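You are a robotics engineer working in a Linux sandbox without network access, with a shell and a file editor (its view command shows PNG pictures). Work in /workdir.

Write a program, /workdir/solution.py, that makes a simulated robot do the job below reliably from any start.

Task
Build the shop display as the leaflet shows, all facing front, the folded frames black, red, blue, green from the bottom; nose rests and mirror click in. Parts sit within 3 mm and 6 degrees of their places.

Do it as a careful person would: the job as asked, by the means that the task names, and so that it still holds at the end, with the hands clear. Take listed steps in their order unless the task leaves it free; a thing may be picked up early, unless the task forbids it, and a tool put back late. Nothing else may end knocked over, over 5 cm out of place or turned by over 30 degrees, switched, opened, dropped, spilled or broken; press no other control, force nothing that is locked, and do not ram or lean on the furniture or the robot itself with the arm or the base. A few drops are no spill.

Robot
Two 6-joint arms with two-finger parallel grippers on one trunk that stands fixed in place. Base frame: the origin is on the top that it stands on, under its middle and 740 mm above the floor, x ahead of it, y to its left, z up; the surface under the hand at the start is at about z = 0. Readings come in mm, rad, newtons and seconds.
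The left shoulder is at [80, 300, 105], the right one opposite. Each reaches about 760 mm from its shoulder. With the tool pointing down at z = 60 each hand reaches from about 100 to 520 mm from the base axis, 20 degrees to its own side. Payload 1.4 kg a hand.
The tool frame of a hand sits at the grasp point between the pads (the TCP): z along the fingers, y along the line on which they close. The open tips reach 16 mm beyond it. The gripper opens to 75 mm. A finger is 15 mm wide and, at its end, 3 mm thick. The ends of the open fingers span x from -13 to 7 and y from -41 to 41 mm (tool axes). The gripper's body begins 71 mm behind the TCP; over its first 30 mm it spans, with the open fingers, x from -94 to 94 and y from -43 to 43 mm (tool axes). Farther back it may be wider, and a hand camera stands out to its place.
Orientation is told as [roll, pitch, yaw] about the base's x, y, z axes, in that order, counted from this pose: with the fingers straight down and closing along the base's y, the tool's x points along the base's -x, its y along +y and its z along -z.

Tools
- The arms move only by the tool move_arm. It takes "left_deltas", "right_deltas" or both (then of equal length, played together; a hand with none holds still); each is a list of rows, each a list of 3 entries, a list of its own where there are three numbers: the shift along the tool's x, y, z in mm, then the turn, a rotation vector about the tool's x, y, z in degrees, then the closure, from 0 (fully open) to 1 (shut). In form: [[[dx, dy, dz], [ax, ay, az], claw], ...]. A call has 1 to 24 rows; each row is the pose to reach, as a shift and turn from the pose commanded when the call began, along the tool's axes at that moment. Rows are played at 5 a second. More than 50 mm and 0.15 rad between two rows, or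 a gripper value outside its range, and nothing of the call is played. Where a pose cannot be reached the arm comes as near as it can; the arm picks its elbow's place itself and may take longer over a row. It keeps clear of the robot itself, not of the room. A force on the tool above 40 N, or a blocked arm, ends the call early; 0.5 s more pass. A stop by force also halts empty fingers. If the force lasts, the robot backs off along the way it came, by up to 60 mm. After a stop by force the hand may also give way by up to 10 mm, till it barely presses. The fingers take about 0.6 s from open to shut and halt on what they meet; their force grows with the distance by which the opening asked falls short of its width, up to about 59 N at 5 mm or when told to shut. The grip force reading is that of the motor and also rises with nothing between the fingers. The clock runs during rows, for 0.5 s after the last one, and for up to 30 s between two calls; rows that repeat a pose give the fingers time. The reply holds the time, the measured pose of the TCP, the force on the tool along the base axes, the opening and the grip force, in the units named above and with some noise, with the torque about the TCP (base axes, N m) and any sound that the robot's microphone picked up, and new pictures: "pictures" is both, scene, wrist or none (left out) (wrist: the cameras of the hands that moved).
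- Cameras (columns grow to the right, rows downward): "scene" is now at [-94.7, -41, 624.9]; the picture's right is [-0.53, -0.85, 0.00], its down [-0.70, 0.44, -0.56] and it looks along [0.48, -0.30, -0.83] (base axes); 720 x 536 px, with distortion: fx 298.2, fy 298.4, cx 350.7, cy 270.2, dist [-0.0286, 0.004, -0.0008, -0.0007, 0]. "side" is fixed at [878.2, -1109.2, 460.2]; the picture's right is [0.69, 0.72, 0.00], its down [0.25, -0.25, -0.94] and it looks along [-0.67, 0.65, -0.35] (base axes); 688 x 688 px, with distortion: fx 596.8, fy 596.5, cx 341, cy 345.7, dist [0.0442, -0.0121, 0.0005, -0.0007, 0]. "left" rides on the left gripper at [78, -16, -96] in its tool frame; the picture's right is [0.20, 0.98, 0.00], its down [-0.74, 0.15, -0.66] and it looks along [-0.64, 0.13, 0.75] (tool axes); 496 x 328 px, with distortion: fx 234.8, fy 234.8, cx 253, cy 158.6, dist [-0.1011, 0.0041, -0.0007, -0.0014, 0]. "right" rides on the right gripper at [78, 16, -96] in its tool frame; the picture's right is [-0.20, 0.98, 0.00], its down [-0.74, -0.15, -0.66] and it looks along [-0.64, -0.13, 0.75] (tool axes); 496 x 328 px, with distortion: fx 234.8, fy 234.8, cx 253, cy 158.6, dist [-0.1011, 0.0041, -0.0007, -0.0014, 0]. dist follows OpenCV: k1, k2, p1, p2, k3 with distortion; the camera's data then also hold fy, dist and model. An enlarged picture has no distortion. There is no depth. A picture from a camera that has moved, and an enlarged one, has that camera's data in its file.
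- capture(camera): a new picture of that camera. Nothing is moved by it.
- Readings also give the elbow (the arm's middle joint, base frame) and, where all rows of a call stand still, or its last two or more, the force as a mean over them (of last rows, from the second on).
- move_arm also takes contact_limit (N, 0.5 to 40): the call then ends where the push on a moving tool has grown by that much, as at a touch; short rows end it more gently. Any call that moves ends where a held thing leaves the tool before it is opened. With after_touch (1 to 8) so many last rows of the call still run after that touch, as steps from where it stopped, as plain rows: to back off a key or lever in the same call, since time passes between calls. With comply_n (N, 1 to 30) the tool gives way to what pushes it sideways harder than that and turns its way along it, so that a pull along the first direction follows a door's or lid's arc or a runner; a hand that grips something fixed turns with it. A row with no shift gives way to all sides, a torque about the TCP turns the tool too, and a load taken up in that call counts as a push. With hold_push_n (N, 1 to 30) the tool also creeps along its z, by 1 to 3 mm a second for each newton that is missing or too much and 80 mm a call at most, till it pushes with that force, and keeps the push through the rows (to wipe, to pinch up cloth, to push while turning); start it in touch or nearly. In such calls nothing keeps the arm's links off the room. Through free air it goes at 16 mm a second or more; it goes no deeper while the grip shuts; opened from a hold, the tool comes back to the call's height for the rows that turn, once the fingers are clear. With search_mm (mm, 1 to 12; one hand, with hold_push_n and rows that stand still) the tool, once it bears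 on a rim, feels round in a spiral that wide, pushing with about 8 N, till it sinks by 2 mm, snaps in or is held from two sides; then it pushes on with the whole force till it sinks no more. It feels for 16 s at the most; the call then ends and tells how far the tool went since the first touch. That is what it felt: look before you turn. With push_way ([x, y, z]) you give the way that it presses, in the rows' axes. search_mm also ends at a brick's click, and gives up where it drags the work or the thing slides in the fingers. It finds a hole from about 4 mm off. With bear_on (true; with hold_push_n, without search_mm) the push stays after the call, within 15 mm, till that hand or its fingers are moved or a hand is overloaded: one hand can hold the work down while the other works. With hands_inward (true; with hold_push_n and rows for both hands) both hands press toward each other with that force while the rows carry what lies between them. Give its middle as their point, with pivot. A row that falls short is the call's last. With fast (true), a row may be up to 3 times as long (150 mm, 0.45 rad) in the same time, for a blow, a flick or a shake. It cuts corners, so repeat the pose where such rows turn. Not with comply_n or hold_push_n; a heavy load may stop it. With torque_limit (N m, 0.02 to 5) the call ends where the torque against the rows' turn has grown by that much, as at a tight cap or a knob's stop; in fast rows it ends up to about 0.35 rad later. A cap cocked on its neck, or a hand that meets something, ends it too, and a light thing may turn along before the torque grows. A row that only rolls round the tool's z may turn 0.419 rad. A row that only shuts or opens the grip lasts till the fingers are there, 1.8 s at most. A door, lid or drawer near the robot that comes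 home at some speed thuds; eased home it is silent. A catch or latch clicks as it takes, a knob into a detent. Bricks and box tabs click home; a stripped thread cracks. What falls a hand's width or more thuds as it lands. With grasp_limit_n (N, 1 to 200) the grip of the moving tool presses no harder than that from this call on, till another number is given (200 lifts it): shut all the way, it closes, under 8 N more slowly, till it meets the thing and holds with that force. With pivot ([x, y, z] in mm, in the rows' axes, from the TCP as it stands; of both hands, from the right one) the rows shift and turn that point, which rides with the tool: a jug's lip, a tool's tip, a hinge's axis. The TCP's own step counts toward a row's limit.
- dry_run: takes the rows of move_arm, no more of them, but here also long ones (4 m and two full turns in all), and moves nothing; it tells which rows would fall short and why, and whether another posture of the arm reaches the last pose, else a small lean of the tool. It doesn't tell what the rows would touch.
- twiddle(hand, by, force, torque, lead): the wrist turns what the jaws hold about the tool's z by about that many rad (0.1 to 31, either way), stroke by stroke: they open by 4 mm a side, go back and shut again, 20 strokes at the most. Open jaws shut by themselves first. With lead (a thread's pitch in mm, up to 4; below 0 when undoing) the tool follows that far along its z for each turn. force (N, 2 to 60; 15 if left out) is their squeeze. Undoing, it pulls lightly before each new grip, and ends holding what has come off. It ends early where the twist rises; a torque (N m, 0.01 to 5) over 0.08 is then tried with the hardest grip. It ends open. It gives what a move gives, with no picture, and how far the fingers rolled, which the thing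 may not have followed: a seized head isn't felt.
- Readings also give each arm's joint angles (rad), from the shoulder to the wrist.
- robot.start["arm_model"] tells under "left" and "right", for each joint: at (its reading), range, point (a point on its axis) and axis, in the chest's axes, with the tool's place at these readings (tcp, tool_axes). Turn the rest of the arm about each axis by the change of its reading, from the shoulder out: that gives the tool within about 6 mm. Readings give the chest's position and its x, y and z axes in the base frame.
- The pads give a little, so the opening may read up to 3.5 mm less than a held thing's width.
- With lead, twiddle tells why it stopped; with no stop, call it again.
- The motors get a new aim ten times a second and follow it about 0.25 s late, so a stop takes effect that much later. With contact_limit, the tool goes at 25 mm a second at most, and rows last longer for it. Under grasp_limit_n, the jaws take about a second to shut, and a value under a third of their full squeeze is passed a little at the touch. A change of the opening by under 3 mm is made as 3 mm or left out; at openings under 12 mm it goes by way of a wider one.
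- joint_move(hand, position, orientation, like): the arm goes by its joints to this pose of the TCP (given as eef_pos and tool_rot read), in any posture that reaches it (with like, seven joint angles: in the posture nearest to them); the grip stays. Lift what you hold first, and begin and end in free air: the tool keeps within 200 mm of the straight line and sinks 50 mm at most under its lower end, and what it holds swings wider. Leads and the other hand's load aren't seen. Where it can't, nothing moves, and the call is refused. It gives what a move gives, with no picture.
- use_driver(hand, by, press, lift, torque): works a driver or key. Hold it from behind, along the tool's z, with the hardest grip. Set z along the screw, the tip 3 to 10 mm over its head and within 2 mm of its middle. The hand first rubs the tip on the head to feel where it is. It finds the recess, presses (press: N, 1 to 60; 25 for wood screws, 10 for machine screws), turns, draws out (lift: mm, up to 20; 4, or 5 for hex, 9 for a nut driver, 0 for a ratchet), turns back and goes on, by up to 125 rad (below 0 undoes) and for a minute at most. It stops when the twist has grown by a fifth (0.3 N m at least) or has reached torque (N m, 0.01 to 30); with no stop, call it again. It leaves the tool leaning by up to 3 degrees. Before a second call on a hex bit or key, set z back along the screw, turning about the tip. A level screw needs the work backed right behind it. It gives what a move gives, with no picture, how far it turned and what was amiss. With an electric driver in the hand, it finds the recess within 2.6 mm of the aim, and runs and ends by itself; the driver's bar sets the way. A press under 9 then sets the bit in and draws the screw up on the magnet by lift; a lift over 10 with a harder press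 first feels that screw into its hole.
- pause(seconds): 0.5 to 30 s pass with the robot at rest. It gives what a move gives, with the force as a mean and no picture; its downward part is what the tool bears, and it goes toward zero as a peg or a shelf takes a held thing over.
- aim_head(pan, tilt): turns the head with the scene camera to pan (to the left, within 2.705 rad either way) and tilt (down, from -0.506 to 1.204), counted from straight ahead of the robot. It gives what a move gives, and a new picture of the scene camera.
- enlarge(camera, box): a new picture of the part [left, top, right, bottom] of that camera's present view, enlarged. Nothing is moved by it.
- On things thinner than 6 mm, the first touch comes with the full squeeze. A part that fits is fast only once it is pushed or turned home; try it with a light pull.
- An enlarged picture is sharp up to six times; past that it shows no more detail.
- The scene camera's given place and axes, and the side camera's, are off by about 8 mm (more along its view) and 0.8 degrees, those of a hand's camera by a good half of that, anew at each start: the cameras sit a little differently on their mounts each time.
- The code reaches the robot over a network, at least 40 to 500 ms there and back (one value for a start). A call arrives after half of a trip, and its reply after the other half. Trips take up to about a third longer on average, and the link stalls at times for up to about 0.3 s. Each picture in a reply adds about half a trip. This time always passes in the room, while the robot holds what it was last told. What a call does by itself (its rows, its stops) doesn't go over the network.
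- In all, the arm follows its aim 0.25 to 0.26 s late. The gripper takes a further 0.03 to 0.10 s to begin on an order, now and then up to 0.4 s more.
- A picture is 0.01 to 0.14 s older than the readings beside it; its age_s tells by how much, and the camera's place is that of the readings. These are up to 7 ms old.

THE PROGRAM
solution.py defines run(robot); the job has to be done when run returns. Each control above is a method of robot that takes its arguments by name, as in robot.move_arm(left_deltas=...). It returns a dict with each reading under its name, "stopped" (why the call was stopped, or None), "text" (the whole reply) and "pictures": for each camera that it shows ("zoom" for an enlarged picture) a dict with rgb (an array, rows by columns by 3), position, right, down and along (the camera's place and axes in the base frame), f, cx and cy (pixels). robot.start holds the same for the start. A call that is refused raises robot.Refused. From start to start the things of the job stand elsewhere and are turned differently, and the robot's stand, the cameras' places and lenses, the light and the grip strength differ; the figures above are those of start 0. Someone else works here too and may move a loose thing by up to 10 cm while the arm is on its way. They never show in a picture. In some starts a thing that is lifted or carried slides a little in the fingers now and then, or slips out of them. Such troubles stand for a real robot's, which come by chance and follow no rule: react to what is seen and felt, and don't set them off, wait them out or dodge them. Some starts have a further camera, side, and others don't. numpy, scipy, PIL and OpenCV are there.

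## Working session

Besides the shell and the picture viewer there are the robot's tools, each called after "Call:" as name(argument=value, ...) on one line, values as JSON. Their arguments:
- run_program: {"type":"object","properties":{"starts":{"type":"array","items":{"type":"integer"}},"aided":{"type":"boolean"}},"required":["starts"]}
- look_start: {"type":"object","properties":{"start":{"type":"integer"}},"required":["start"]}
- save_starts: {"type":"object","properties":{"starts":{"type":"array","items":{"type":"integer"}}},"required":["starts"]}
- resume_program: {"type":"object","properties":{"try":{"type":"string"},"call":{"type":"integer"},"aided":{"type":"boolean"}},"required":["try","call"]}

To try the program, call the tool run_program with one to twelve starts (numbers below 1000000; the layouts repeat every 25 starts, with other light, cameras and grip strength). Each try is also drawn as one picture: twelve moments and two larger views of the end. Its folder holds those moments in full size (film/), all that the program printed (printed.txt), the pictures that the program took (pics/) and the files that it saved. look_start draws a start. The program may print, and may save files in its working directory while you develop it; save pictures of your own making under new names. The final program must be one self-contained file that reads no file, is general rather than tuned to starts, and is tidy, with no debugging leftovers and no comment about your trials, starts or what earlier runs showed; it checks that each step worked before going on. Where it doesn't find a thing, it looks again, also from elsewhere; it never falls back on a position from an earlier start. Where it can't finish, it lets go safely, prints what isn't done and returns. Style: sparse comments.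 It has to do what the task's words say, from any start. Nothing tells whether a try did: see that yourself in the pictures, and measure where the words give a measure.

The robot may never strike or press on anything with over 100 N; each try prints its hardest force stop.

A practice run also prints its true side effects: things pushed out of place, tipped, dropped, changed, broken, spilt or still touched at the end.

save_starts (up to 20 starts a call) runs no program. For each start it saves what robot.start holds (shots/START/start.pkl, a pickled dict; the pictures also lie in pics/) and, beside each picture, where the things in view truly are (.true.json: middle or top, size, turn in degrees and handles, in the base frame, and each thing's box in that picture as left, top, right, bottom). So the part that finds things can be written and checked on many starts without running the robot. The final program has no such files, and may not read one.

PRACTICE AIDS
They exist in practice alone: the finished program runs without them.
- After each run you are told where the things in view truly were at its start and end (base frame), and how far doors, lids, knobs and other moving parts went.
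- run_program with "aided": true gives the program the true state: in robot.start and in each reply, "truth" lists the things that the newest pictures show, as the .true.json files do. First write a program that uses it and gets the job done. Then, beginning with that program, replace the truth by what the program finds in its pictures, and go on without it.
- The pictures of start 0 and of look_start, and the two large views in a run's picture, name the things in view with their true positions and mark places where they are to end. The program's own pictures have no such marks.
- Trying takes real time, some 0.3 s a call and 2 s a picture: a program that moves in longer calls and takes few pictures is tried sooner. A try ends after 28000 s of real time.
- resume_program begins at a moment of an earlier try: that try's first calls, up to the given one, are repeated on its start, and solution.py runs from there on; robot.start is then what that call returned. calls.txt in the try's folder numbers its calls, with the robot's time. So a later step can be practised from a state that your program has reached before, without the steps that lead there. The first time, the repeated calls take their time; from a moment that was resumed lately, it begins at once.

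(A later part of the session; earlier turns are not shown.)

```bash
cd /workdir && cat src/b_vision.py
```

```text
# ---------------------------------------------------------------- solids and scenes

class Paint:
    """Rough colour of a material on level and on upright faces."""

    def __init__(self, top, side, creases=True, edges=True):
        self.top, self.side = np.array(top, float), np.array(side, float)
        self.creases, self.edges = creases, edges


BENCH = Paint((55, 130, 95), (55, 130, 95))
WHITE = Paint((220, 218, 210), (135, 135, 125))
WALNUT = Paint((110, 72, 52), (35, 22, 15))
BEECH = Paint((220, 170, 90), (150, 103, 40))
BRASS = Paint((195, 150, 45), (160, 120, 35), creases=False)
FINGER = Paint((48, 48, 48), (42, 42, 42), creases=False)
UNKNOWN = Paint((0, 0, 0), (0, 0, 0), edges=False)


class Solid:
    """Convex body between two outlines with equally many corners."""

    def __init__(self, a, b, paint):
        a, b = np.array(a, float), np.array(b, float)
        n = len(a)
        a1, b1 = np.roll(a, -1, 0), np.roll(b, -1, 0)
        normals = np.vstack([np.cross(b1 - a, b - a1), np.cross(a - a[0], a1 - a[0]).sum(0),
                             np.cross(b - b[0], b1 - b[0]).sum(0)])
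        normals /= np.linalg.norm(normals, axis=1, keepdims=True)
        on = np.vstack([(a + b + a1 + b1) / 4, a.mean(0), b.mean(0)])
        self.corners = np.vstack([a, b])
        self.centre = self.corners.mean(0)
        normals *= np.sign(((on - self.centre) * normals).sum(1))[:, None]
        self.normals, self.offsets = normals, (normals * on).sum(1)
        self.radius = np.linalg.norm(self.corners - self.centre, axis=1).max()
        i = np.arange(n)
        self.edges = np.concatenate([np.stack(e, 1) for e in ((a, a1), (b, b1), (a, b))])
        self.sides = np.concatenate([np.c_[i, i * 0 + n], np.c_[i, i * 0 + n + 1], np.c_[i, i - 1] % n])
        self.paint = paint


def block(x0, x1, y0, y1, z0, z1, paint, inset0=0.0, inset1=0.0):
    def ring(z, d):
        return [(x0 + d, y0 + d, z), (x1 - d, y0 + d, z), (x1 - d, y1 - d, z), (x0 + d, y1 - d, z)]
    return Solid(ring(z0, inset0), ring(z1, inset1), paint)


def prism(outline, axis, lo, hi, paint):
    return Solid(np.insert(np.array(outline, float), axis, lo, 1), np.insert(np.array(outline, float), axis, hi, 1), paint)


def rod(p, q, radius, paint, n=12, up=(0.3, 0.5, 0.8)):
    """Prism from p to q; radius may be a pair (across, along up)."""
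    p, q = np.array(p, float), np.array(q, float)
    u = unit(np.cross(q - p, up))
    v = unit(np.cross(u, q - p))
    a = (np.arange(n) + 0.5) * 2 * math.pi / n
    ru, rv = np.broadcast_to(radius, 2) / math.cos(math.pi / n)
    ring = np.outer(np.cos(a) * ru, u) + np.outer(np.sin(a) * rv, v)
    return Solid(p + ring, q + ring, paint)


def tube(points, radius, paint, up=(1, 0, 0), closed=False):
    """Six-sided bar through the points; radius is a pair (across, along up)."""
    points = np.array(points, float)
    ends = np.pad(points, ((1, 1), (0, 0)), 'wrap' if closed else 'edge')
    a, rings = np.arange(6) * math.pi / 3, []
    for p, along in zip(points, ends[2:] - ends[:-2]):
        u = unit(np.cross(along, up))
        rings.append(p + np.outer(np.sin(a) * radius[0] / 0.866, u) + np.outer(np.cos(a) * radius[1], unit(np.cross(u, along))))
    return [Solid(a, b, paint) for a, b in zip(rings, rings[1:] + rings[:closed])]


def pierced(x0, x1, y0, y1, z0, z1, holes, paint):
    """Slab with holes (x0, x1, y0, y1) whose spans along y do not overlap unless they are equal."""
    solids, y = [], y0
    for span in sorted({h[2:] for h in holes}):
        solids.append(block(x0, x1, y, span[0], z0, z1, paint))
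        x = x0
        for h in sorted(h for h in holes if h[2:] == span):
            solids.append(block(x, h[0], *span, z0, z1, paint))
            x = h[1]
        solids.append(block(x, x1, *span, z0, z1, paint))
        y = span[1]
    return solids + [block(x0, x1, y, y1, z0, z1, paint)]


class Shape:
    """Union of convex solids, packed for ray casting; a simpler hull may stand in for it in collision checks."""

    def __init__(self, solids, hull=None):
        self.hull = Shape(hull) if hull else self
        most = max(len(s.normals) for s in solids)
        fill = [np.minimum(np.arange(most), len(s.normals) - 1) for s in solids]
        self.normals = np.array([s.normals[i] for s, i in zip(solids, fill)])
        self.offsets = np.array([s.offsets[i] for s, i in zip(solids, fill)])
        self.centres = np.array([s.centre for s in solids])
        self.radii = np.array([s.radius for s in solids])
        self.top = np.array([s.paint.top for s in solids])
        self.side = np.array([s.paint.side for s in solids])
        self.creases = np.array([s.paint.creases for s in solids])
        self.known = np.array([s.paint.edges for s in solids])
        self.edges = np.concatenate([s.edges for s in solids])
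        self.edge_normals = np.concatenate([s.normals[s.sides] for s in solids])
        self.edge_known = np.concatenate([np.full(len(s.edges), s.paint.edges) for s in solids])
        self.corners = np.concatenate([s.corners for s in solids])
        self.low, self.high = self.corners.min(0), self.corners.max(0)
        self.middle, self.radius = (self.low + self.high) / 2, np.linalg.norm(self.high - self.low) / 2
        points = np.concatenate([np.linspace(a, b, int(np.linalg.norm(b - a) / 6) + 2) for a, b in self.edges])
        self.points = points[np.unique(np.round(points / 2), axis=0, return_index=True)[1]]

    def cast(self, origin, rays):
        """Distance, solid and face normal of the first hit of each unit ray."""
        depth, solid, normal = np.full(len(rays), np.inf), np.zeros(len(rays), int), np.zeros((len(rays), 3))
        with np.errstate(divide='ignore', invalid='ignore'):
            a, b = (self.low - origin) / rays, (self.high - origin) / rays
            near = np.flatnonzero(np.maximum(np.minimum(a, b).max(1), 0) <= np.maximum(a, b).min(1))
            if not len(near):
                return depth, solid, normal
            to = self.centres - origin
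            along = rays[near] @ to.T
            i, s = np.nonzero(((to ** 2).sum(1) - along ** 2 < self.radii ** 2) & (along > -self.radii))
            i = near[i]
            slope = np.einsum('pmk,pk->pm', self.normals[s], rays[i])
            t = (self.offsets - self.normals @ origin)[s] / slope
        enter = np.where(slope < 0, t, -np.inf)
        face = enter.argmax(1)
        first = enter[np.arange(len(i)), face]
        hit = np.flatnonzero((first > 1) & (first <= np.where(slope >= 0, t, np.inf).min(1)))
        hit = hit[np.argsort(-first[hit])]
        depth[i[hit]], solid[i[hit]], normal[i[hit]] = first[hit], s[hit], self.normals[s[hit], face[hit]]
        return depth, solid, normal

    def clearance(self, points, most):
        """Lower bound of the least distance from the points to the shape, negative inside."""
        points = points[((points > self.low - most) & (points < self.high + most)).all(1)]
        planes = points @ self.normals.reshape(-1, 3).T - self.offsets.ravel()
        return planes.reshape(len(points), *self.offsets.shape).max(2).min(initial=most)


def distance(these, those, most):
    """Least distance, up to most, between two lists of (shape, pose); the bench counts among those."""
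    least = min([most] + [(a.hull.corners @ A[2, :3]).min() + A[2, 3] for a, A in these])
    middles = [np.array([apply(T, s.middle) for s, T in group]).reshape(-1, 3) for group in (these, those)]
    radii = [np.array([s.radius for s, _ in group]) for group in (these, those)]
    near = np.linalg.norm(middles[0][:, None] - middles[1], axis=2) < radii[0][:, None] + radii[1] + most
    for i, j in zip(*np.nonzero(near)):
        a, b, T = these[i][0].hull, those[j][0].hull, inv(those[j][1]) @ these[i][1]
        corners = apply(T, a.corners)
        if (corners.min(0) < b.high + least).all() and (corners.max(0) > b.low - least).all():
            least = min(least, b.clearance(apply(T, a.points), most), a.clearance(apply(inv(T), b.points), most))
        if least <= 0:
            break
    return least


def spread(shift, turn):
    """Covariance of a pose from its deviations in mm and degrees."""
    return np.diag(np.r_[np.broadcast_to(shift, 3), np.radians(np.broadcast_to(turn, 3))] ** 2)


def step_of(A, B):
    """Shift and turn from pose A to pose B in A's axes."""
    D = inv(A) @ B
    return np.r_[D[:3, 3], rotvec(D[:3, :3])]


def moved(T, d):
    return T @ pose(d[:3], rot(d[3:]))


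class Node:
    """A rigid thing with a pose relative to its parent."""

    def __init__(self, name, shape=None, T=None, parent=None):
        self.name, self.shape = name, shape
        self.T, self.parent = np.eye(4) if T is None else T, parent

    def world(self):
        return self.T if self.parent is None else self.parent.world() @ self.T

    def line(self):
        return [self] + (self.parent.line() if self.parent else [])

    def attach(self, parent):
        W = self.world()
        self.parent, self.T = parent, W if parent is None else inv(parent.world()) @ W

    def placed(self):
        return self.shape, self.world()

    def sensitivity(self):
        return np.eye(6)

    def correct(self, step):
        self.T = moved(self.T, step)


def trace(bodies, origin, rays):
    """What each ray meets first: distance, body (-1 for the bench), expected colour, and what is known of it."""
    with np.errstate(divide='ignore'):
        depth = np.where(rays[:, 2] < 0, -origin[2] / rays[:, 2], 1e4) + 3
    which, colour = np.full(len(rays), -1), np.tile(BENCH.top, (len(rays), 1))
    known, creases = np.ones(len(rays), bool), np.ones(len(rays), bool)
    for k, body in enumerate(bodies):
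        W, shape = body.world(), body.shape
        d, solid, normal = shape.cast(apply(inv(W), origin), rays @ W[:3, :3])
        i = np.flatnonzero(d < depth)
        s = solid[i]
        lit = np.clip(normal[i] @ W[2, :3], -0.3, 1)[:, None]
        depth[i], which[i], known[i], creases[i] = d[i], k, shape.known[s], shape.creases[s]
        colour[i] = shape.side[s] + lit * (shape.top[s] - shape.side[s])
    return depth, which, colour, known, creases


# ---------------------------------------------------------------- pictures and pose fitting

def camera_pose(picture):
    return pose(picture['position'], ortho(np.array([picture['right'], picture['down'], picture['along']]).T))


class View:
    """A picture together with the node of the camera that took it."""

    def __init__(self, picture, camera):
        self.camera = camera
        self.rgb = picture['rgb']
        self.smooth = cv2.GaussianBlur(self.rgb.astype(np.float32), (0, 0), 0.8)
        self.size = np.array(self.rgb.shape[1::-1])
        self.f = np.array([picture['f'], picture.get('fy', picture['f'])])
        self.centre = np.array([picture['cx'], picture['cy']]) - PIXEL_MIDDLE
        self.dist = np.array(picture.get('dist', np.zeros(5)), float)

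    def project(self, points):
        """Pixel positions and depths of points in the base frame."""
        p = apply(inv(self.camera.world()), points)
        z = np.maximum(p[..., 2], 1.0)
        x, y = p[..., 0] / z, p[..., 1] / z
        k1, k2, p1, p2, _ = self.dist
        r2 = np.minimum(x * x + y * y, 3.5)
        s = 1 + k1 * r2 + k2 * r2 * r2
        uv = np.stack([x * s + 2 * p1 * x * y + p2 * (r2 + 2 * x * x), y * s + p1 * (r2 + 2 * y * y) + 2 * p2 * x * y], -1)
        return uv * self.f + self.centre, p[..., 2]

    def rays(self, uv):
        goal = (uv - self.centre) / self.f
        p = goal.copy()
        k1, k2, p1, p2, _ = self.dist
        for _ in range(12 if self.dist.any() else 0):
            x, y = p.T
            r2 = np.minimum(x * x + y * y, 3.5)
            drift = np.c_[2 * p1 * x * y + p2 * (r2 + 2 * x * x), p1 * (r2 + 2 * y * y) + 2 * p2 * x * y]
            p = (goal - drift) / (1 + k1 * r2 + k2 * r2 * r2)[:, None]
        d = np.c_[p, np.ones(len(p))] @ self.camera.world()[:3, :3].T
        return d / np.linalg.norm(d, axis=1, keepdims=True)

    def inside(self, points, margin=3):
        uv, z = self.project(points)
        return (z > 15) & (uv > margin).all(-1) & (uv < self.size - 1 - margin).all(-1)

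    def read(self, uv, image=None):
        uv = uv.astype(np.float32)
        return cv2.remap(self.smooth if image is None else image, uv[..., 0], uv[..., 1], cv2.INTER_LINEAR,
                         borderMode=cv2.BORDER_REPLICATE)


PIXEL_MIDDLE = 0.5


def tone(rgb):
    return np.log(rgb + 30.0)


def hue(tones):
    """What a shadow leaves of a tone."""
    return tones - tones.mean(-1, keepdims=True)


def agreement(seen, expected):
    """From 0 to 1, how well each row of seen changes of tone matches its expected one."""
    size = np.linalg.norm(expected, axis=1, keepdims=True) + 1e-6
    part = np.einsum('nsc,nc->ns', seen, expected) / size
    return np.clip((part - 0.04) / (0.35 * size), 0, 1) * np.clip(part / (np.linalg.norm(seen, axis=2) + 1e-6), 0, 1) ** 3


class Marks:
    """Points on the edges of one body that a view should show, with the colours expected beside them."""

    def __init__(self, view, body, bodies, spacing):
        self.view, self.body = view, body
        W, shape, eye = body.world(), body.shape, view.camera.world()[:3, 3]
        facing = np.einsum('ejk,ek->ej', shape.edge_normals, apply(inv(W), eye) - shape.edges.mean(1))
        edge = np.flatnonzero((facing.max(1) > 0) & shape.edge_known)
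        ends, z = view.project(apply(W, shape.edges[edge]))
        length = np.linalg.norm(ends[:, 1] - ends[:, 0], axis=1)
        count = np.where((z.max(1) > 15) & (length > 2.5), np.clip(np.round(length / spacing), 1, 250), 0).astype(int)
        share = (np.arange(count.sum()) - np.repeat(np.cumsum(count) - count, count) + 0.5) / np.repeat(count, count)
        self.edge, self.share = np.repeat(edge, count), share
        self.keep(view.inside(apply(W, self.local())))
        points = apply(W, self.local())
        along = np.diff(shape.edges[self.edge], axis=1)[:, 0] @ W[:3, :3].T
        self.uv, z = view.project(points)
        tangent = view.project(points + 0.1 * along / np.linalg.norm(along, axis=1, keepdims=True))[0] - self.uv
        self.normal = tangent[:, ::-1] * [1, -1] / np.maximum(np.linalg.norm(tangent, axis=1, keepdims=True), 1e-9)
        self.scale = z / view.f[0]
        n = len(points)
        rays = view.rays(np.concatenate([self.uv + k * self.normal for k in (-0.02, 0.02, -2, 2, -5, 5)]))
        depth, which, colour, known, creases = (v.reshape(6, n, *v.shape[1:]) for v in trace(bodies, eye, rays))
        own = which == bodies.index(body)
        touches = own[:2] & (np.abs(depth[:2] - np.linalg.norm(points - eye, axis=1)) < 0.6)
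        sheer = np.linalg.norm(tone(colour[1]) - tone(colour[0]), axis=1)
        self.contrast = tone(colour[3]) - tone(colour[2])
        self.change = colour[3] - colour[2]
        steady = np.linalg.norm(tone(colour[2:4]) - tone(colour[:2]), axis=2).max(0) < 0.5 * sheer
        soft = own[:2].all(0) & ~creases[:2].any(0)
        self.keep(touches.any(0) & (sheer > 0.22) & steady & known.all(0) & ~soft)

    def keep(self, mask):
        for name in ('edge', 'share', 'uv', 'normal', 'scale', 'contrast', 'change'):
            if hasattr(self, name):
                setattr(self, name, getattr(self, name)[mask])

    def local(self, shape=None):
        ends = (shape or self.body.shape).edges[self.edge]
        return ends[:, 0] + self.share[:, None] * (ends[:, 1] - ends[:, 0])

    def offsets(self, shape=None):
        """How far each mark has moved across its edge since it was laid, in pixels."""
        return ((self.view.project(apply(self.body.world(), self.local(shape)))[0] - self.uv) * self.normal).sum(1)

    def jacobian(self, free):
        points = apply(self.body.world(), self.local())
        uv = self.view.project(points)[0]
        g = np.stack([((self.view.project(points + 0.01 * e)[0] - uv) * self.normal).sum(1) / 0.01 for e in np.eye(3)], 1)
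        self.pull = (g * self.scale[:, None] @ self.body.world()[:3, :3]) ** 2
        J = np.zeros((len(points), 6 * len(free)))
        for k, node in enumerate(free):
            sign = (node in self.body.line()) - (node in self.view.camera.line())
            if sign:
                W = node.world()
                J[:, 6 * k:6 * k + 6] = sign * np.c_[g @ W[:3, :3], np.cross(points - W[:3, 3], g) @ W[:3, :3]]
        return J

    def scan(self, reach):
        """How well the picture bears out each mark at every offset, and the best-placed offset near each."""
        s = np.arange(-reach - 2, reach + 3)
        line = self.uv[:, None] + s[None, :, None] * self.normal[:, None]
        tangent = (self.normal[:, ::-1] * [1, -1])[:, None]
        profile = sum(self.view.read(line + k * tangent) for k in (-1.5, 0, 1.5)) / 3
        seen = tone(profile[:, 4:]) - tone(profile[:, :-4])
        quality, change = agreement(seen, self.contrast), profile[:, 2:] - profile[:, :-2]
        by_hue = agreement(hue(seen), hue(self.contrast)) * (np.linalg.norm(hue(self.contrast), axis=1, keepdims=True) > 0.4)
        quality = np.maximum(quality, 0.8 * by_hue)
        slope = np.linalg.norm(change, axis=2)
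        before, here, after = slope[:, :-2], slope[:, 1:-1], slope[:, 2:]
        peak = (here >= before) & (here > after) & (here > 0) & ((line[:, 2:-2] > 1) & (line[:, 2:-2] < self.view.size - 2)).all(2)
        fine = np.clip(0.5 * (before - after) / np.minimum(before - 2 * here + after, -1e-6), -0.5, 0.5)
        return quality * peak, s[2:-2] + fine * peak


class Fit:
    """Moves the free nodes, within their joint uncertainty, till the edges of the shown bodies match the views."""

    def __init__(self, views, bodies, shown, free, cov):
        self.views, self.bodies, self.shown, self.free = views, bodies, shown, free
        self.start = [node.T.copy() for node in free]
        self.before, self.cov, self.prior = cov, cov, np.linalg.inv(cov)
        self.marks, self.support, self.score = [], {}, 0.0

    def drift(self):
        return np.concatenate([step_of(T, node.T) for T, node in zip(self.start, self.free)])

    def shift(self, x):
        for k, node in enumerate(self.free):
            node.T = moved(node.T, x[6 * k:6 * k + 6])

    def undo(self):
        for T, node in zip(self.start, self.free):
            node.T = T.copy()

    def lay(self, spacing):
        marks = (Marks(v, b, self.bodies, spacing) for v in self.views for b in self.shown
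                 if v.inside(apply(b.world(), b.shape.hull.points)).any())
        self.marks = [m for m in marks if len(m.edge)]
        return sum(len(m.edge) for m in self.marks) > 5

    def search(self, tries=1200):
        """Stochastic search of the whole uncertainty for the poses that most edges bear out."""
        if not self.lay(9):
            return
        rng = np.random.default_rng(len(self.marks))
        root = np.linalg.cholesky(self.before)
        J = np.vstack([m.jacobian(self.free) for m in self.marks]) @ root
        width = np.linalg.norm(J, axis=1)
        reach = int(np.clip(3 * np.percentile(width, 90), 6, 90))
        quality = np.vstack([m.scan(reach)[0] for m in self.marks]).astype(np.float32)
        pick = rng.permutation(len(J))[:500]
        J, quality = J[pick], quality[pick]
        _, sizes, axes = np.linalg.svd(J, full_matrices=False)
        axes = axes[:int(np.clip((sizes > 0.6 * len(J) ** 0.5).sum(), 2, 12))]
        J, drift = J @ axes.T, axes @ np.linalg.solve(root, self.drift())
        size, best, blur = 1.0, np.zeros((1, len(axes))), max(np.median(width) / 4, 1.2)
        while True:
            field = quality.copy()
            for k in range(1, min(int(2.5 * blur), reach) + 1):
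                near = np.float32(math.exp(-0.5 * (k / blur) ** 2))
                field[:, k:] = np.maximum(field[:, k:], near * quality[:, :-k])
                field[:, :-k] = np.maximum(field[:, :-k], near * quality[:, k:])
            for _ in range(2):
                x = best[rng.integers(len(best), size=tries)] + size * rng.standard_normal((tries, len(axes)))
                x[:len(best)] = best
                at = np.clip(np.rint(x @ J.T).astype(np.int32) + reach, 0, 2 * reach)
                score = field[np.arange(len(J)), at].sum(1) - 0.5 * ((x + drift) ** 2).sum(1)
                best = x[np.argsort(-score)[:tries // 40]]
                size *= 0.7
            if blur <= 1.2:
                break
            blur = max(blur * 0.6, 1.2)
        self.shift(root @ axes.T @ best[0])

    def refine(self, reach=8, spacing=7):
        """Robust least squares on the nearest fitting edges."""
        self.support, self.score = {}, 0.0
        if not self.lay(spacing):
            return
        quality, where = (np.vstack(v) for v in zip(*[m.scan(reach) for m in self.marks]))
        J = np.vstack([m.jacobian(self.free) for m in self.marks])
        drift, x = self.drift(), np.zeros(J.shape[1])
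        for blur in np.geomspace(reach / 2, 0.8, 9):
            miss = where - (J @ x)[:, None]
            like = quality / (1 + (miss / blur) ** 2) ** 2
            at = np.arange(len(J)), like.argmax(1)
            weight = like[at] / max(blur, 1.2) ** 2
            info = J.T @ (J * weight[:, None]) + self.prior
            x = np.linalg.solve(info, J.T @ (weight * where[at]) - self.prior @ drift)
        self.shift(x)
        self.cov = np.linalg.inv(info)
        good = (quality[at] > 0.25) & (np.abs(where[at] - J @ x) < 1.3)
        self.score = float(like[at].sum())
        for m, met in zip(self.marks, np.split(good, np.cumsum([len(m.edge) for m in self.marks]))):
            m.good, counts = met, np.c_[np.ones(len(met)), m.pull]
            self.support[m.body] = self.support.get(m.body, 0) + np.array([met @ counts, counts.sum(0)])

    def laid(self, body):
        return self.support[body][1, 0] if body in self.support else 0

    def share(self, *bodies):
        """Share of the expected edge points of these bodies (or of all) that were found."""
        met, laid = sum((self.support.get(b, 0) for b in bodies or self.shown), np.zeros((2, 4)))[:, 0]
        return met / max(laid, 12)

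    def firmness(self, body):
        """The like share among the points that pin the body along whichever of its axes is worst borne out."""
        met, laid = self.support.get(body, np.zeros((2, 4)))
        return min([self.share(body)] + list((met[1:] + 1.5) / (laid[1:] + 2)))


class Belief:
    """One covariance over the errors of the arms, the cameras and the things, narrowed by every fit."""

    def __init__(self):
        self.cov, self.spans = np.zeros((0, 0)), {}

    def reset(self, node, cov):
        """Forgets what was known of the node's error."""
        if node not in self.spans:
            self.spans[node] = slice(len(self.cov), len(self.cov) + len(cov))
            self.cov = np.pad(self.cov, (0, len(cov)))
        self.cov[self.spans[node]] = self.cov[:, self.spans[node]] = 0
        self.loosen(node, cov)

    def loosen(self, node, cov):
        self.cov[self.spans[node], self.spans[node]] += cov

    def fade(self, node, keep, cov):
        """Lets the node's errors lose memory: so much of each is kept, the rest is drawn anew."""
        self.cov[self.spans[node]] *= keep[:, None]
        self.cov[:, self.spans[node]] *= keep
        self.loosen(node, cov * (1 - keep ** 2))

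    def link(self, nodes):
        link = np.zeros((6 * len(nodes), len(self.cov)))
        for k, node in enumerate(nodes):
            link[6 * k:6 * k + 6, self.spans[node]] = node.sensitivity()
        return link

    def fit(self, views, bodies, shown):
        used = {node for end in shown + [v.camera for v in views] for node in end.line()}
        free = [node for node in self.spans if node in used]
        link = self.link(free)
        return Fit(views, bodies, shown, free, link @ self.cov @ link.T + np.kron(np.eye(len(free)), spread(0.12, 0.05)))

    def accept(self, fit):
        drift = fit.drift()
        fit.undo()
        gain = self.cov @ self.link(fit.free).T @ fit.prior
        self.cov -= gain @ (fit.before - fit.cov) @ gain.T
        self.cov = (self.cov + self.cov.T) / 2
        step = gain @ drift
        for node, span in self.spans.items():
            node.correct(step[span])

    def doubt(self, body, other, point=(0, 0, 0)):
        """Standard deviations, along the base axes, of a point of the body relative to the other body."""
        p = apply(body.world(), point)
        nodes = [n for n in self.spans if (n in body.line()) != (n in other.line())]
        blocks = []
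        for node in nodes:
            W = node.world()
            blocks.append(np.c_[W[:3, :3], np.cross(W[:3, :3].T, p - W[:3, 3]).T] * (1 if node in body.line() else -1))
        J = np.hstack(blocks) @ self.link(nodes)
        return np.sqrt(np.diag(J @ self.cov @ J.T))
```

```bash
cd /workdir && cat src/c_parts.py; cat exp/lib.py; cat exp/sum.py; cat exp/p14.py; cat exp/p1.py; ls; ls exp
```

```text
# ---------------------------------------------------------------- the parts (mm; x to the front, z up)

MIDDLE = -15.0
PANEL_Y = 83.0
RUN, RISE = 58.0, 30.0
SLAB = 5.5
REST_HOLES = (-75, -10, 55, 120)
FRAME_COLOURS = ('black', 'red', 'blue', 'green')


def around(c, size):
    return c - size / 2, c + size / 2


def peg(x, length, width, z0, z1, paint, chamfer=1.5):
    """Upright peg from z0 to its chamfered end at z1."""
    span, neck = around(x, length) + around(0, width), z1 - math.copysign(chamfer, z1 - z0)
    return [block(*span, z0, neck, paint), block(*span, neck, z1, paint, 0, chamfer)]


def plinth_shape():
    holes = [around(x, 30.8) + around(MIDDLE + y, 8.8) for x in (-85, 75) for y in (-PANEL_Y, PANEL_Y)]
    holes += [around(132, 4.8) + around(MIDDLE, 90.8), around(-90, 8.6) + around(100, 8.6)]
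    floor = block(-145, 145, -120, 120, -20, -12, Paint((40, 28, 22), WALNUT.side))
    return Shape(pierced(-145, 145, -120, 120, -12, 0, holes, WALNUT) + [floor], [block(-145, 145, -120, 120, -20, 0, WALNUT)])


def shelf_shape():
    holes = [around(2, 16.8) + around(y, 8.8) for y in (-PANEL_Y, PANEL_Y)] + [around(12, 6.6) + around(0, 8.6)]
    lips = [block(-22, -19, -96, 96, SLAB, 10.4, WHITE), block(19.2, 22, -96, 96, SLAB, 10.4, BRASS)]
    return Shape(pierced(-22, 22, -96, 96, 0, SLAB, holes, WHITE) + lips, [block(-22, 22, -96, 96, 0, SLAB, WHITE)] + lips)


def panel_shape():
    solids = [block(-127, -105, -4, 4, 0, 139, BEECH)]
    for k in range(4):
        top = 16 + k * RISE
        solids += [block(69 - k * RUN, 127 - k * RUN, -4, 4, 0, top, BEECH)] + peg(107.1 - k * RUN, 16, 8, top, top + 10.2, BEECH, 1.4)
    for s in (-1, 1):
        outline = [(-116 + s * x, z) for x, z in ((11, 139), (2.4, 139), (2.4, 160), (3.5, 161), (11, 161))]
        solids.append(prism(outline, 1, -4, 4, BEECH))
    return Shape(solids + peg(-73.5, 30, 8, 0, -12, BEECH) + peg(86.5, 30, 8, 0, -12, BEECH))


def rest_shape():
    half = [(10.5, 0), (9.5, 9), (5.6, 14.9), (2, 18)]
    return Shape([prism(half + [(-y, z) for y, z in half[::-1]], 0, -5.5, 5.5, BRASS)] + peg(0, 6, 8, 0, -5, BRASS, 1))


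MIRROR_DISC = pose([-9.35, 0, 159.2], ry(-14))


def mirror_shape():
    c, n = MIRROR_DISC[:3, 3], MIRROR_DISC[:3, 0]
    stand = [rod([0, 0, 0], [0, 0, 5.8], 8.65, BRASS, 16), rod([0, 0, 0], [0, 0, 128], 3.8, BRASS, 12)]
    disc = [rod(c - 3.65 * n, c + 3.65 * n, (21, 34.8), BRASS, 24, (0, 0, 1)), rod(c, c + 3.8 * n, (19, 32.8), UNKNOWN, 12, (0, 0, 1))]
    return Shape(stand + disc + peg(0, 8, 8, 0, -10, BRASS))


def board_shape(width, height, face):
    y = width / 2
    return Shape([block(-2, 2, -y, y, 0, height, WHITE), block(1, 2.05, 2 - y, y - 2, 2, height - 2, Paint(face, face))])


def holder_shape(length, width, height):
    return Shape([block(*around(0, length), *around(0, width), 0, height, WHITE)])


def strip_shape():
    holes = [around(x, 6.6) + around(0, 8.6) for x in REST_HOLES] + [around(-140, 8.6) + around(0, 8.6)]
    floor = block(-158, 158, -22, 22, 0, 3, Paint((70, 70, 66), WHITE.side))
    return Shape(pierced(-158, 158, -22, 22, 3, 13.3, holes, WHITE) + [floor], [block(-158, 158, -22, 22, 0, 13.3, WHITE)])


def frame_shape(half_width, half_height, squareness, bridge, top, side):
    """Folded spectacles; the origin lies under the bridge."""
    paint = Paint(top, side, creases=False)
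    t = (np.arange(16) + 0.5) * math.pi / 8
    y, z = (np.sign(v) * np.abs(v) ** (2 / squareness) for v in (np.cos(t), np.sin(t)))
    y, z = 34.6 + half_width * y, 1.95 + half_height * (1 + z)
    inner, outer = 35.6 - half_width, 32.6 + half_width
    solids = tube([(0, -inner, bridge - 2), (1, -3, bridge), (1, 3, bridge), (0, inner, bridge - 2)], (1.95, 2.3), paint)
    for s, fold in ((1, 8), (-1, 0)):
        hinge, along = np.array([-9.65, s * 66.1, 31.7]), rz(fold) @ [0, -s, 0] * [-1, 1, 1]
        solids += tube(np.c_[-y ** 2 / 910, s * y, z], (1.95, 2.3), paint, closed=True)
        solids += tube([(-4, s * outer, 31.7), (-5, s * 66.5, 31.7), hinge], (2, 2.2), paint, (0, 0, 1))
        solids += tube([hinge + d * along - [0, 0, drop] for d, drop in ((0, 0), (82, 0), (98, 7.2), (121, 29.6))], (2.6, 1.7), paint)
    halves = [(3.3, 13), (-2, 69), (-12, 69), (-19, 13)], [(3.3, -13), (-23, -13), (-28.5, -55), (-12, -69), (-2, -69)]
    return Shape(solids, [prism(half, 2, 0, 2 * half_height + 4, paint) for half in halves] + [block(-23, 3.3, -13, 13, 19, 36, paint)])


SHAPES = {
    'plinth': plinth_shape(), 'shelf': shelf_shape(), 'panel': panel_shape(), 'rest': rest_shape(), 'mirror': mirror_shape(),
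    'header': board_shape(200, 70, (25, 35, 60)), 'plate': board_shape(90, 36, (75, 25, 22)),
    'rack': holder_shape(239, 88.6, 15.3), 'strip': strip_shape(),
    'header holder': holder_shape(28, 220, 13.3), 'plate holder': holder_shape(28, 120, 13.3),
    'black': frame_shape(25.7, 19.1, 3.9, 30.4, (55, 48, 45), (25, 22, 20)),
    'red': frame_shape(26.1, 17.5, 2.75, 28, (185, 35, 28), (100, 20, 15)),
    'blue': frame_shape(24.7, 21, 2.1, 33, (50, 62, 150), (20, 25, 85)),
    'green': frame_shape(25.7, 19.1, 3.9, 30.4, (45, 112, 55), (18, 55, 28)),
}

KITS = {
    'plinth': [('plinth', 0, 0, 20)],
    'rack': [('rack', 0, 0, 0), ('panel', -2, 28, 16), ('panel', -2, -28, 16)],
    'strip': [('strip', 0, 0, 0), ('mirror', -140, 0, 13.3)] + [('rest', x, 0, 13.3) for x in REST_HOLES],
    'header': [('header holder', 0, 0, 0), ('header', 0, 0, 3)],
    'plate': [('plate holder', 0, 0, 0), ('plate', 0, 0, 3)],
}


# ---------------------------------------------------------------- the robot's own body

def finger_shape(s):
    """In the tool's axes, with the pad at y = 0."""
    cuts = ((16, -5.2, 6, 0.15, 3), (0.5, -17.6, 7, 0, 4.95), (-14.6, -30.8, 8.3, 0.85, 6.7), (-50, -63, 9.2, 2.75, 20.8))
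    rings = [[(back, s * a, z), (front, s * a, z), (front, s * b, z), (back, s * b, z)] for z, back, front, a, b in cuts]
    root = block(-100, 9.3, *sorted((s * 2, s * 25)), -66, -50, UNKNOWN)
    heel = prism([(-50, -32), (-100, -47), (-100, -50), (-50, -50)], 1, *sorted((s * 2, s * 12)), UNKNOWN)
    return Shape([Solid(a, b, FINGER) for a, b in zip(rings, rings[1:])] + [root, heel])


def hand_shape(s):
    return Shape([block(-98, 11, -43, 43, -82, -64, UNKNOWN), block(-98, -70, -15, 15, -106, -82, UNKNOWN),
                  rod([-44, 0, -82], [-44, 0, -190], 30, UNKNOWN, 8), rod([-20, 0, -122], [80, s * 16, -118], 5, UNKNOWN, 4),
                  rod([80, s * 16.4, -100], [96, s * 19.6, -119], 13, UNKNOWN, 4, (0, 1, 0))])


def link_shapes(base):
    """Shapes that ride on the first four joints, as they lie with the arm at REFERENCE."""
    def limb(*rods):
        return Shape([rod(base + p, base + q, r, UNKNOWN, 8) for p, q, r in rods])
    return [limb(([0, 0, 0], [0, 0, 70], 40), ([20, -45, 105], [20, 45, 105], 42)),
            limb(([20, 0, 105], [20, 0, 369], 34), ([20, -42, 369], [20, 42, 369], 40)),
            limb(([20, 0, 369], [50, 0, 440], 40), ([30, 0, 429], [265, 0, 429], 33)),
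            limb(([265, -42, 429], [265, 42, 429], 40), ([339, 0, 460], [339, 0, 535], 38), ([265, 0, 440], [339, 0, 490], 30))]
from util import *
import glob as _g
for _f in sorted(_g.glob('/workdir/src/[a-z]_*.py')): exec(compile(open(_f).read(),_f,'exec'))
_s=open('/workdir/exp/vis.py').read(); exec(_s[_s.index('def rectify'):])
class Still:
    class Refused(Exception): pass
    def __init__(s,k): s.start=pickle.load(open(f'/workdir/shots/{k}/start.pkl','rb'))
class Rep:
    def __init__(s,L): s.start=dict(L[0]['r'],pictures={p['kind']:p for p in pics(L[:1])})
def at(rig,L,n):
    r=[e['r'] for e in L if e['n']<=n and 'right_eef_pos' in e['r']][-1]
    for a in rig.arms: a.read(r)
def why(arm,q,width,load=None,but=()):
    rig=arm.rig; names=['upper','fore','wrist','hand','f1','f2','load']
    B=[b for b in rig.bodies() if b not in but and b not in arm.links and arm.hand not in b.line()]
    O=[(b.name,b.placed()) for b in B]+[('pole',(POLE,np.eye(4))),('behind',(BEHIND,np.eye(4)))]
    out=[]
    for n,p in zip(names,arm.outline(q,width,load)):
        d0=distance([p],[],30); out.append((d0,n,'bench'))
        out+=[(d,n,m) for m,o in O for d in [distance([p],[o],30)] if d<d0]
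    return 'm%.2f(J%d) '%(arm.chain.margin(q),1+np.minimum(q-arm.chain.low,arm.chain.high-q).argmin())+' '.join('%s-%s:%.1f'%(n,m,d) for d,n,m in sorted(out)[:4] if d<22)
_s=open('/workdir/exp/dev.py').read(); LOG={}
exec(_s[_s.index('class Logged'):_s.index('import json')]); exec(_s[_s.index('class Saver'):_s.index('def run(')])
def ckpt(run,name='end'):
    return Loader(open(glob.glob(f'/workdir/runs/{run}*/{name}*.pkl')[0],'rb')).load()[0]

_logs={}
def logof(run):
    d=glob.glob(f'/workdir/runs/{run}*')[0]
    if d not in _logs: _logs.clear(); _logs[d]=load(d+'/log.pkl')
    return d,_logs[d]
def state(run,n):
    """rig, views, shown as they were before the look that ended with call n"""
    d,L=logof(run)
    rig,views,shown=Loader(open(f'{d}/state_{n:04d}.pkl','rb')).load()
    for v in views:
        v.rgb=pics([e for e in L if e['n']==v.n and e['r']['pictures']])[0]['rgb']; v.smooth=cv2.GaussianBlur(v.rgb.astype(np.float32),(0,0),0.8)
    return rig,views,shown
def states(run): return sorted(int(f[-8:-4]) for f in glob.glob(logof(run)[0]+'/state_*.pkl'))
def drawn(fit,views,h=480):
    ims=[]
    for v in views:
        im=v.rgb.copy()
        for m in fit.marks:
            if m.view is v:
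                for p,g in zip(v.project(apply(m.body.world(),m.local()))[0],getattr(m,'good',[1]*len(m.edge))):
                    cv2.circle(im,tuple(np.round(p*16).astype(int).tolist()),12,(0,255,255) if g else (255,0,255),-1,cv2.LINE_AA,4)
        ims.append(cv2.resize(im,(int(im.shape[1]*h/im.shape[0]),h),interpolation=cv2.INTER_CUBIC))
    return np.hstack(ims)
def told(fit): return ' '.join('%s:%d,%d/%d'%(b.name[:6],100*fit.firmness(b),100*fit.share(b),fit.laid(b)) for b in fit.support if fit.laid(b)>10)
import sys,glob,re
for pat in sys.argv[1:]:
  for d in sorted(glob.glob('/workdir/runs/%s*'%pat)):
    print('##',d.split('/')[-1]); out=''; L=open(d+'/say.txt').read().split('\n')
    for i,l in enumerate(L):
        w=l.split()
        if len(w)<2: continue
        nums=[float(x) for x in re.findall(r'-?\d+\.\d*',l)]
        if w[1]=='==': out+=('\n' if len(out.split('\n')[-1])>150 else ' ')+'[%s %s]'%(w[0],''.join(w[3:]))
        elif w[1]=='hover': out+='h'
        elif w[1]=='relay': out+=' R'
        elif w[1]=='lost': out+='?'
        elif w[1]=='press': out+='p'
        elif w[1]=='held' and (max(map(abs,nums[:3]))>3.5 or max(map(abs,nums[3:]))>3.5): out+=' held'+l[l.index('['):]
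        elif w[1]=='seated':
            out+='S' if 'snap' in l else 's'
            if max(map(abs,nums[:3]))>1.6 or max(map(abs,nums[3:6]))>2.5 or nums[6]<0.45: out+=l[l.index('['):].replace(' ',',').replace(',|,','|')
            h=' '.join(w[11:]).replace('snap','')
            if h: out+='<'+h+'>'
        elif w[1]=='trouble': out+=' !%s %s! '%(w[0],' '.join(w[2:])[:70])
        elif w[1]=='note': out+=' {%s %s} '%(w[0],' '.join(w[2:])[:90])
        elif w[1]=='Traceback':
            j=i+1
            while L[j].startswith(' '): j+=1
            out+='\n  FAIL %s '%w[0]+'>'.join(re.findall(r', in (\w+)','\n'.join(L[i:j]))[1:])+': '+L[j][:150].replace('<run_path>.','')
    print(out)
from p1 import *
os.environ['ONLY']='none'
def seatbest(job,a,part,T,opts=None):
    return max((job.rate_seat(a,part,g,T)[0],desc(g)) for g in opts or way_of(part).grips)
for x in map(int,sys.argv[1:]):
  for y in (-313,-329,-345):
    for yaw in (-6,-2,2,6):
        job=world(0); job.plinth.parent.T=pose([x,y,0],rz(yaw)); R,L=job.right,job.left
        for a in (R,L): a.hand.q=PARKED[a.side]; a.hand.correct(0)
        out=[]; P=job.plinth.world()
        for s in job.steps():
            if s==('shelf',3): out.append('shelf %.1f'%job.choose(R,job.loose('shelf')[0],pose([265,-55,0]),P@SEATS['shelf'][3])[0])
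            if s==('rest',3): p=job.loose('rest')[0]; out.append('rest %.1f'%job.choose(R,p,p.world(),job.seated('shelf',3).world()@SEATS['rest'])[0])
            if s==('plate',): p=job.loose('plate')[0]; out.append('plate %.1f'%job.choose(R,p,p.world(),P@SEATS['plate'])[0])
            if s==('header',): p=job.loose('header')[0]; out.append('header %.1f'%seatbest(job,L,p,P@SEATS['header'],HEADER_FROM_THE_SIDE)[0])
            if s==('mirror',): p=job.loose('mirror')[0]; out.append('mirror %.1f'%job.choose(L,p,p.world(),P@SEATS['mirror'])[0])
            if s[0] in('panel','shelf','rest','plate','header','mirror'): skip(job,s)
        p=job.loose('green')[0]; T=job.seated('rest',3).world()
        m,g=job.choose(R,p,pose([230,-110,0],rz(90)),T)
        print(x,y,yaw,*out,'green %.1f'%m,desc(g) if g else '','seat',seatbest(job,R,p,T),flush=True)
from lib import *
from lay import layout
import time,sys
def world(k,upto=0):
    Rig.learn=lambda *a:None
    job=Job(Still(k))
    def add(kind,T):
        root=Node(kind,None,T)
        B=[Node(name,SHAPES[name],pose(pl),root) for name,*pl in KITS.get(kind,[(kind,0,0,0)])]; job.things+=B
        if kind not in KITS: B[0].T,B[0].parent=T,None
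        return B
    for n,p in (('rack',[285,-530,0]),('plate',[115,-685,0]),('header',[115,-65,0]),('strip',[280,95,0])): add(n,pose(p))
    sq=['black','green']
    for t in layout(k):
        T=pose(t['centre'][:2]+[0],rz(t['yaw']-90)); n=t['name']
        if 'plinth' in n: job.plinth=add('plinth',T)[0]
        if 'shelf' in n: add('shelf',T)
        if 'frame' in n: add('red' if 'oval' in n else 'blue' if 'round' in n else sq.pop(0),T@pose([4.3,0,0]))
    return job
def desc(g):
    G=g.T; pad=apply(G,[0,0,8]); yaw=round(math.degrees(math.atan2(-G[0,1],G[1,1])))
    return '(%d,%d,%d)w%dt%d'%(*pad.round(),yaw,round(math.degrees(rotvec(rz(-yaw)@G[:3,:3]@DOWN)[1])))
_t=Arm.travel
def tr(a,q):
    a.goal=q; t=time.time()
    try: _t(a,q)
    except Trouble as e:
        print('\n   !!',e)
        for p in (a.q,q): print('       ',p,why(a,p,a.width,a.load and (a.load.shape,a.load.T)))
        a.follow([q])
    if time.time()-t>3: print('[%.0fs]'%(time.time()-t),end='')
Arm.travel=tr
def fo(a,p):
    a.hand.q=p[-1]; a.hand.correct(0); a.opening=a.width
    for finger, s in zip(a.fingers, (1, -1)): finger.T = pose([0, s * a.opening / 2, 0])
Arm.follow=fo
Arm.settle=lambda *a:None
SELF=[]
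def selfd(a,q):
    links,T=a.hand.links(q); up=lambda P:[(s,pose([0,0,500])@T) for s,T in P]
    return distance(up(a.outline(q,a.width)[2:]),up([(l.shape,links[l.index]@l.home) for l in a.links[:2]]),60)
def sl(a,g,*k):
    a.follow([a.straight(g,5)[-1]]); d=a.slack(a.q)
    if a.q[2]>1.95: ALL.append((a.side,a.q,a.width,d))
    if d<14: SELF.append((a.side,a.q,a.width,d))
Arm.slide=sl
Arm.trim=lambda a,g,*k,**kw:sl(a,g)
def dip(a,angle): a.follow([a.q+np.eye(6)[1]*angle])
Arm.dip=dip
def gr(a,w,f=None):
    a.width=w; a.opening=w or a.thick
    if not w: a.follow=lambda p:(fo(a,p),setattr(a,'opening',a.thick))
    else: a.__dict__.pop('follow',None)
Arm.grip=gr
Job.confirm=lambda *a:True
Job.press=lambda *a:True
Belief.reset=Belief.loosen=Belief.fade=lambda *a:None
Belief.doubt=lambda *a:0
Rig.look=lambda *a:type('F',(),{'firmness':lambda s,b:1})()
_g=Job.grasp
def g2(s,arm,part,grip): arm.thick=grip.thick; print(arm.side[0]+desc(grip),end=' '); return _g(s,arm,part,grip)
Job.grasp=g2
def say(s,*w):
    if w[0]=='hover' and os.environ.get('ONLY'): print(s.right.q if s.right.load else s.left.q,end=' ')
    if w[0]=='closed' and os.environ.get('ONLY'): print(s.right.q,s.left.q,end=' ')
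    if w[0]=='plan': print('|',w[1],'%.1f'%w[2],'x%d'%w[3][0],end=' ')
    if w[0]=='relay': print('RELAY %.1f x%d y%d w%d'%(w[1],*w[2][:2],w[3]),end=' ')
    if w[0]=='later': print('|',w[1],'later %.1f'%w[2],end=' ')
    if w[0]=='hover' and w[1]: print('L%d'%w[1],end=' ')
Job.say=say
ALL=[]
import os
def skip(job,s):
    if not os.environ.get('ONLY') or s[0] in os.environ['ONLY']: return False
    k=s[0]
    if k in('panel','shelf','rest','plate','header','mirror'):
        p=job.loose(k)[0]; T=SEATS[k][s[1]] if k in('panel','shelf') else SEATS[k]
        p.parent,p.T=job.seated('shelf',s[1]) if k=='rest' else job.plinth,T; job.seats[p]=job.seat(T,p.parent)
    return True
if __name__=='__main__':
  for k in sys.argv[1:]:
    k,*p=map(int,k.split(',')); job=world(k); t=time.time()
    if p: job.plinth.parent.T=pose([p[0],p[1],0],rz(p[2]))
    print(k,job.plinth.world()[:2,3],'%.0f'%heading(job.plinth.world()))
    for s in job.steps():
        try:
            if s[0] not in('begin','frames') and not skip(job,s): 
                SELF.clear(); getattr(job,s[0])(*s[1:])
                if SELF: m=min(SELF,key=lambda m:m[3]); print('\n      SELF',s,m[0],m[1],'%.0f'%m[3])
        except Trouble as e: print('\n   FAIL',s,e); break
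    print('\n  %.0fs'%(time.time()-t),flush=True)
    pickle.dump(ALL,open('/workdir/tmp/self_%s.pkl'%sys.argv[1],'wb'))
build.sh
dev.json
exp
old
pics
runs
shots
solution.py
src
start0
tmp
F.json
G.json
aims.py
b1.py
ba.py
c1.py
c2.py
c3.py
common.py
d1.py
d2.py
dev.py
e1.py
e2.py
e3.py
e4.py
e5.py
e6.py
f1.py
f2.py
fr.py
g1.py
g2.py
g3.py
g4.py
g5.py
g6.pkl
g6.py
g7.pkl
g7.py
h1.py
k1.pkl
k1.py
k2.py
k3.py
lay.py
lib.py
lk.py
p1.py
p10.py
p11.py
p12.py
p13.py
p14.py
p2.py
p3.py
p4.py
p5.py
p6.py
p7.py
p8.py
p9.py
q1.py
q2.py
r1.py
r2.py
r3.py
r4.py
r5.py
s1.py
say.sh
side6.pkl
sum.py
t1.py
t2.py
tail.py
u1.py
util.py
v6.py
v7.py
vis.py
w1.py
w2.py
x1.py
x2.py
y1.py
y2.py
y3.py
```

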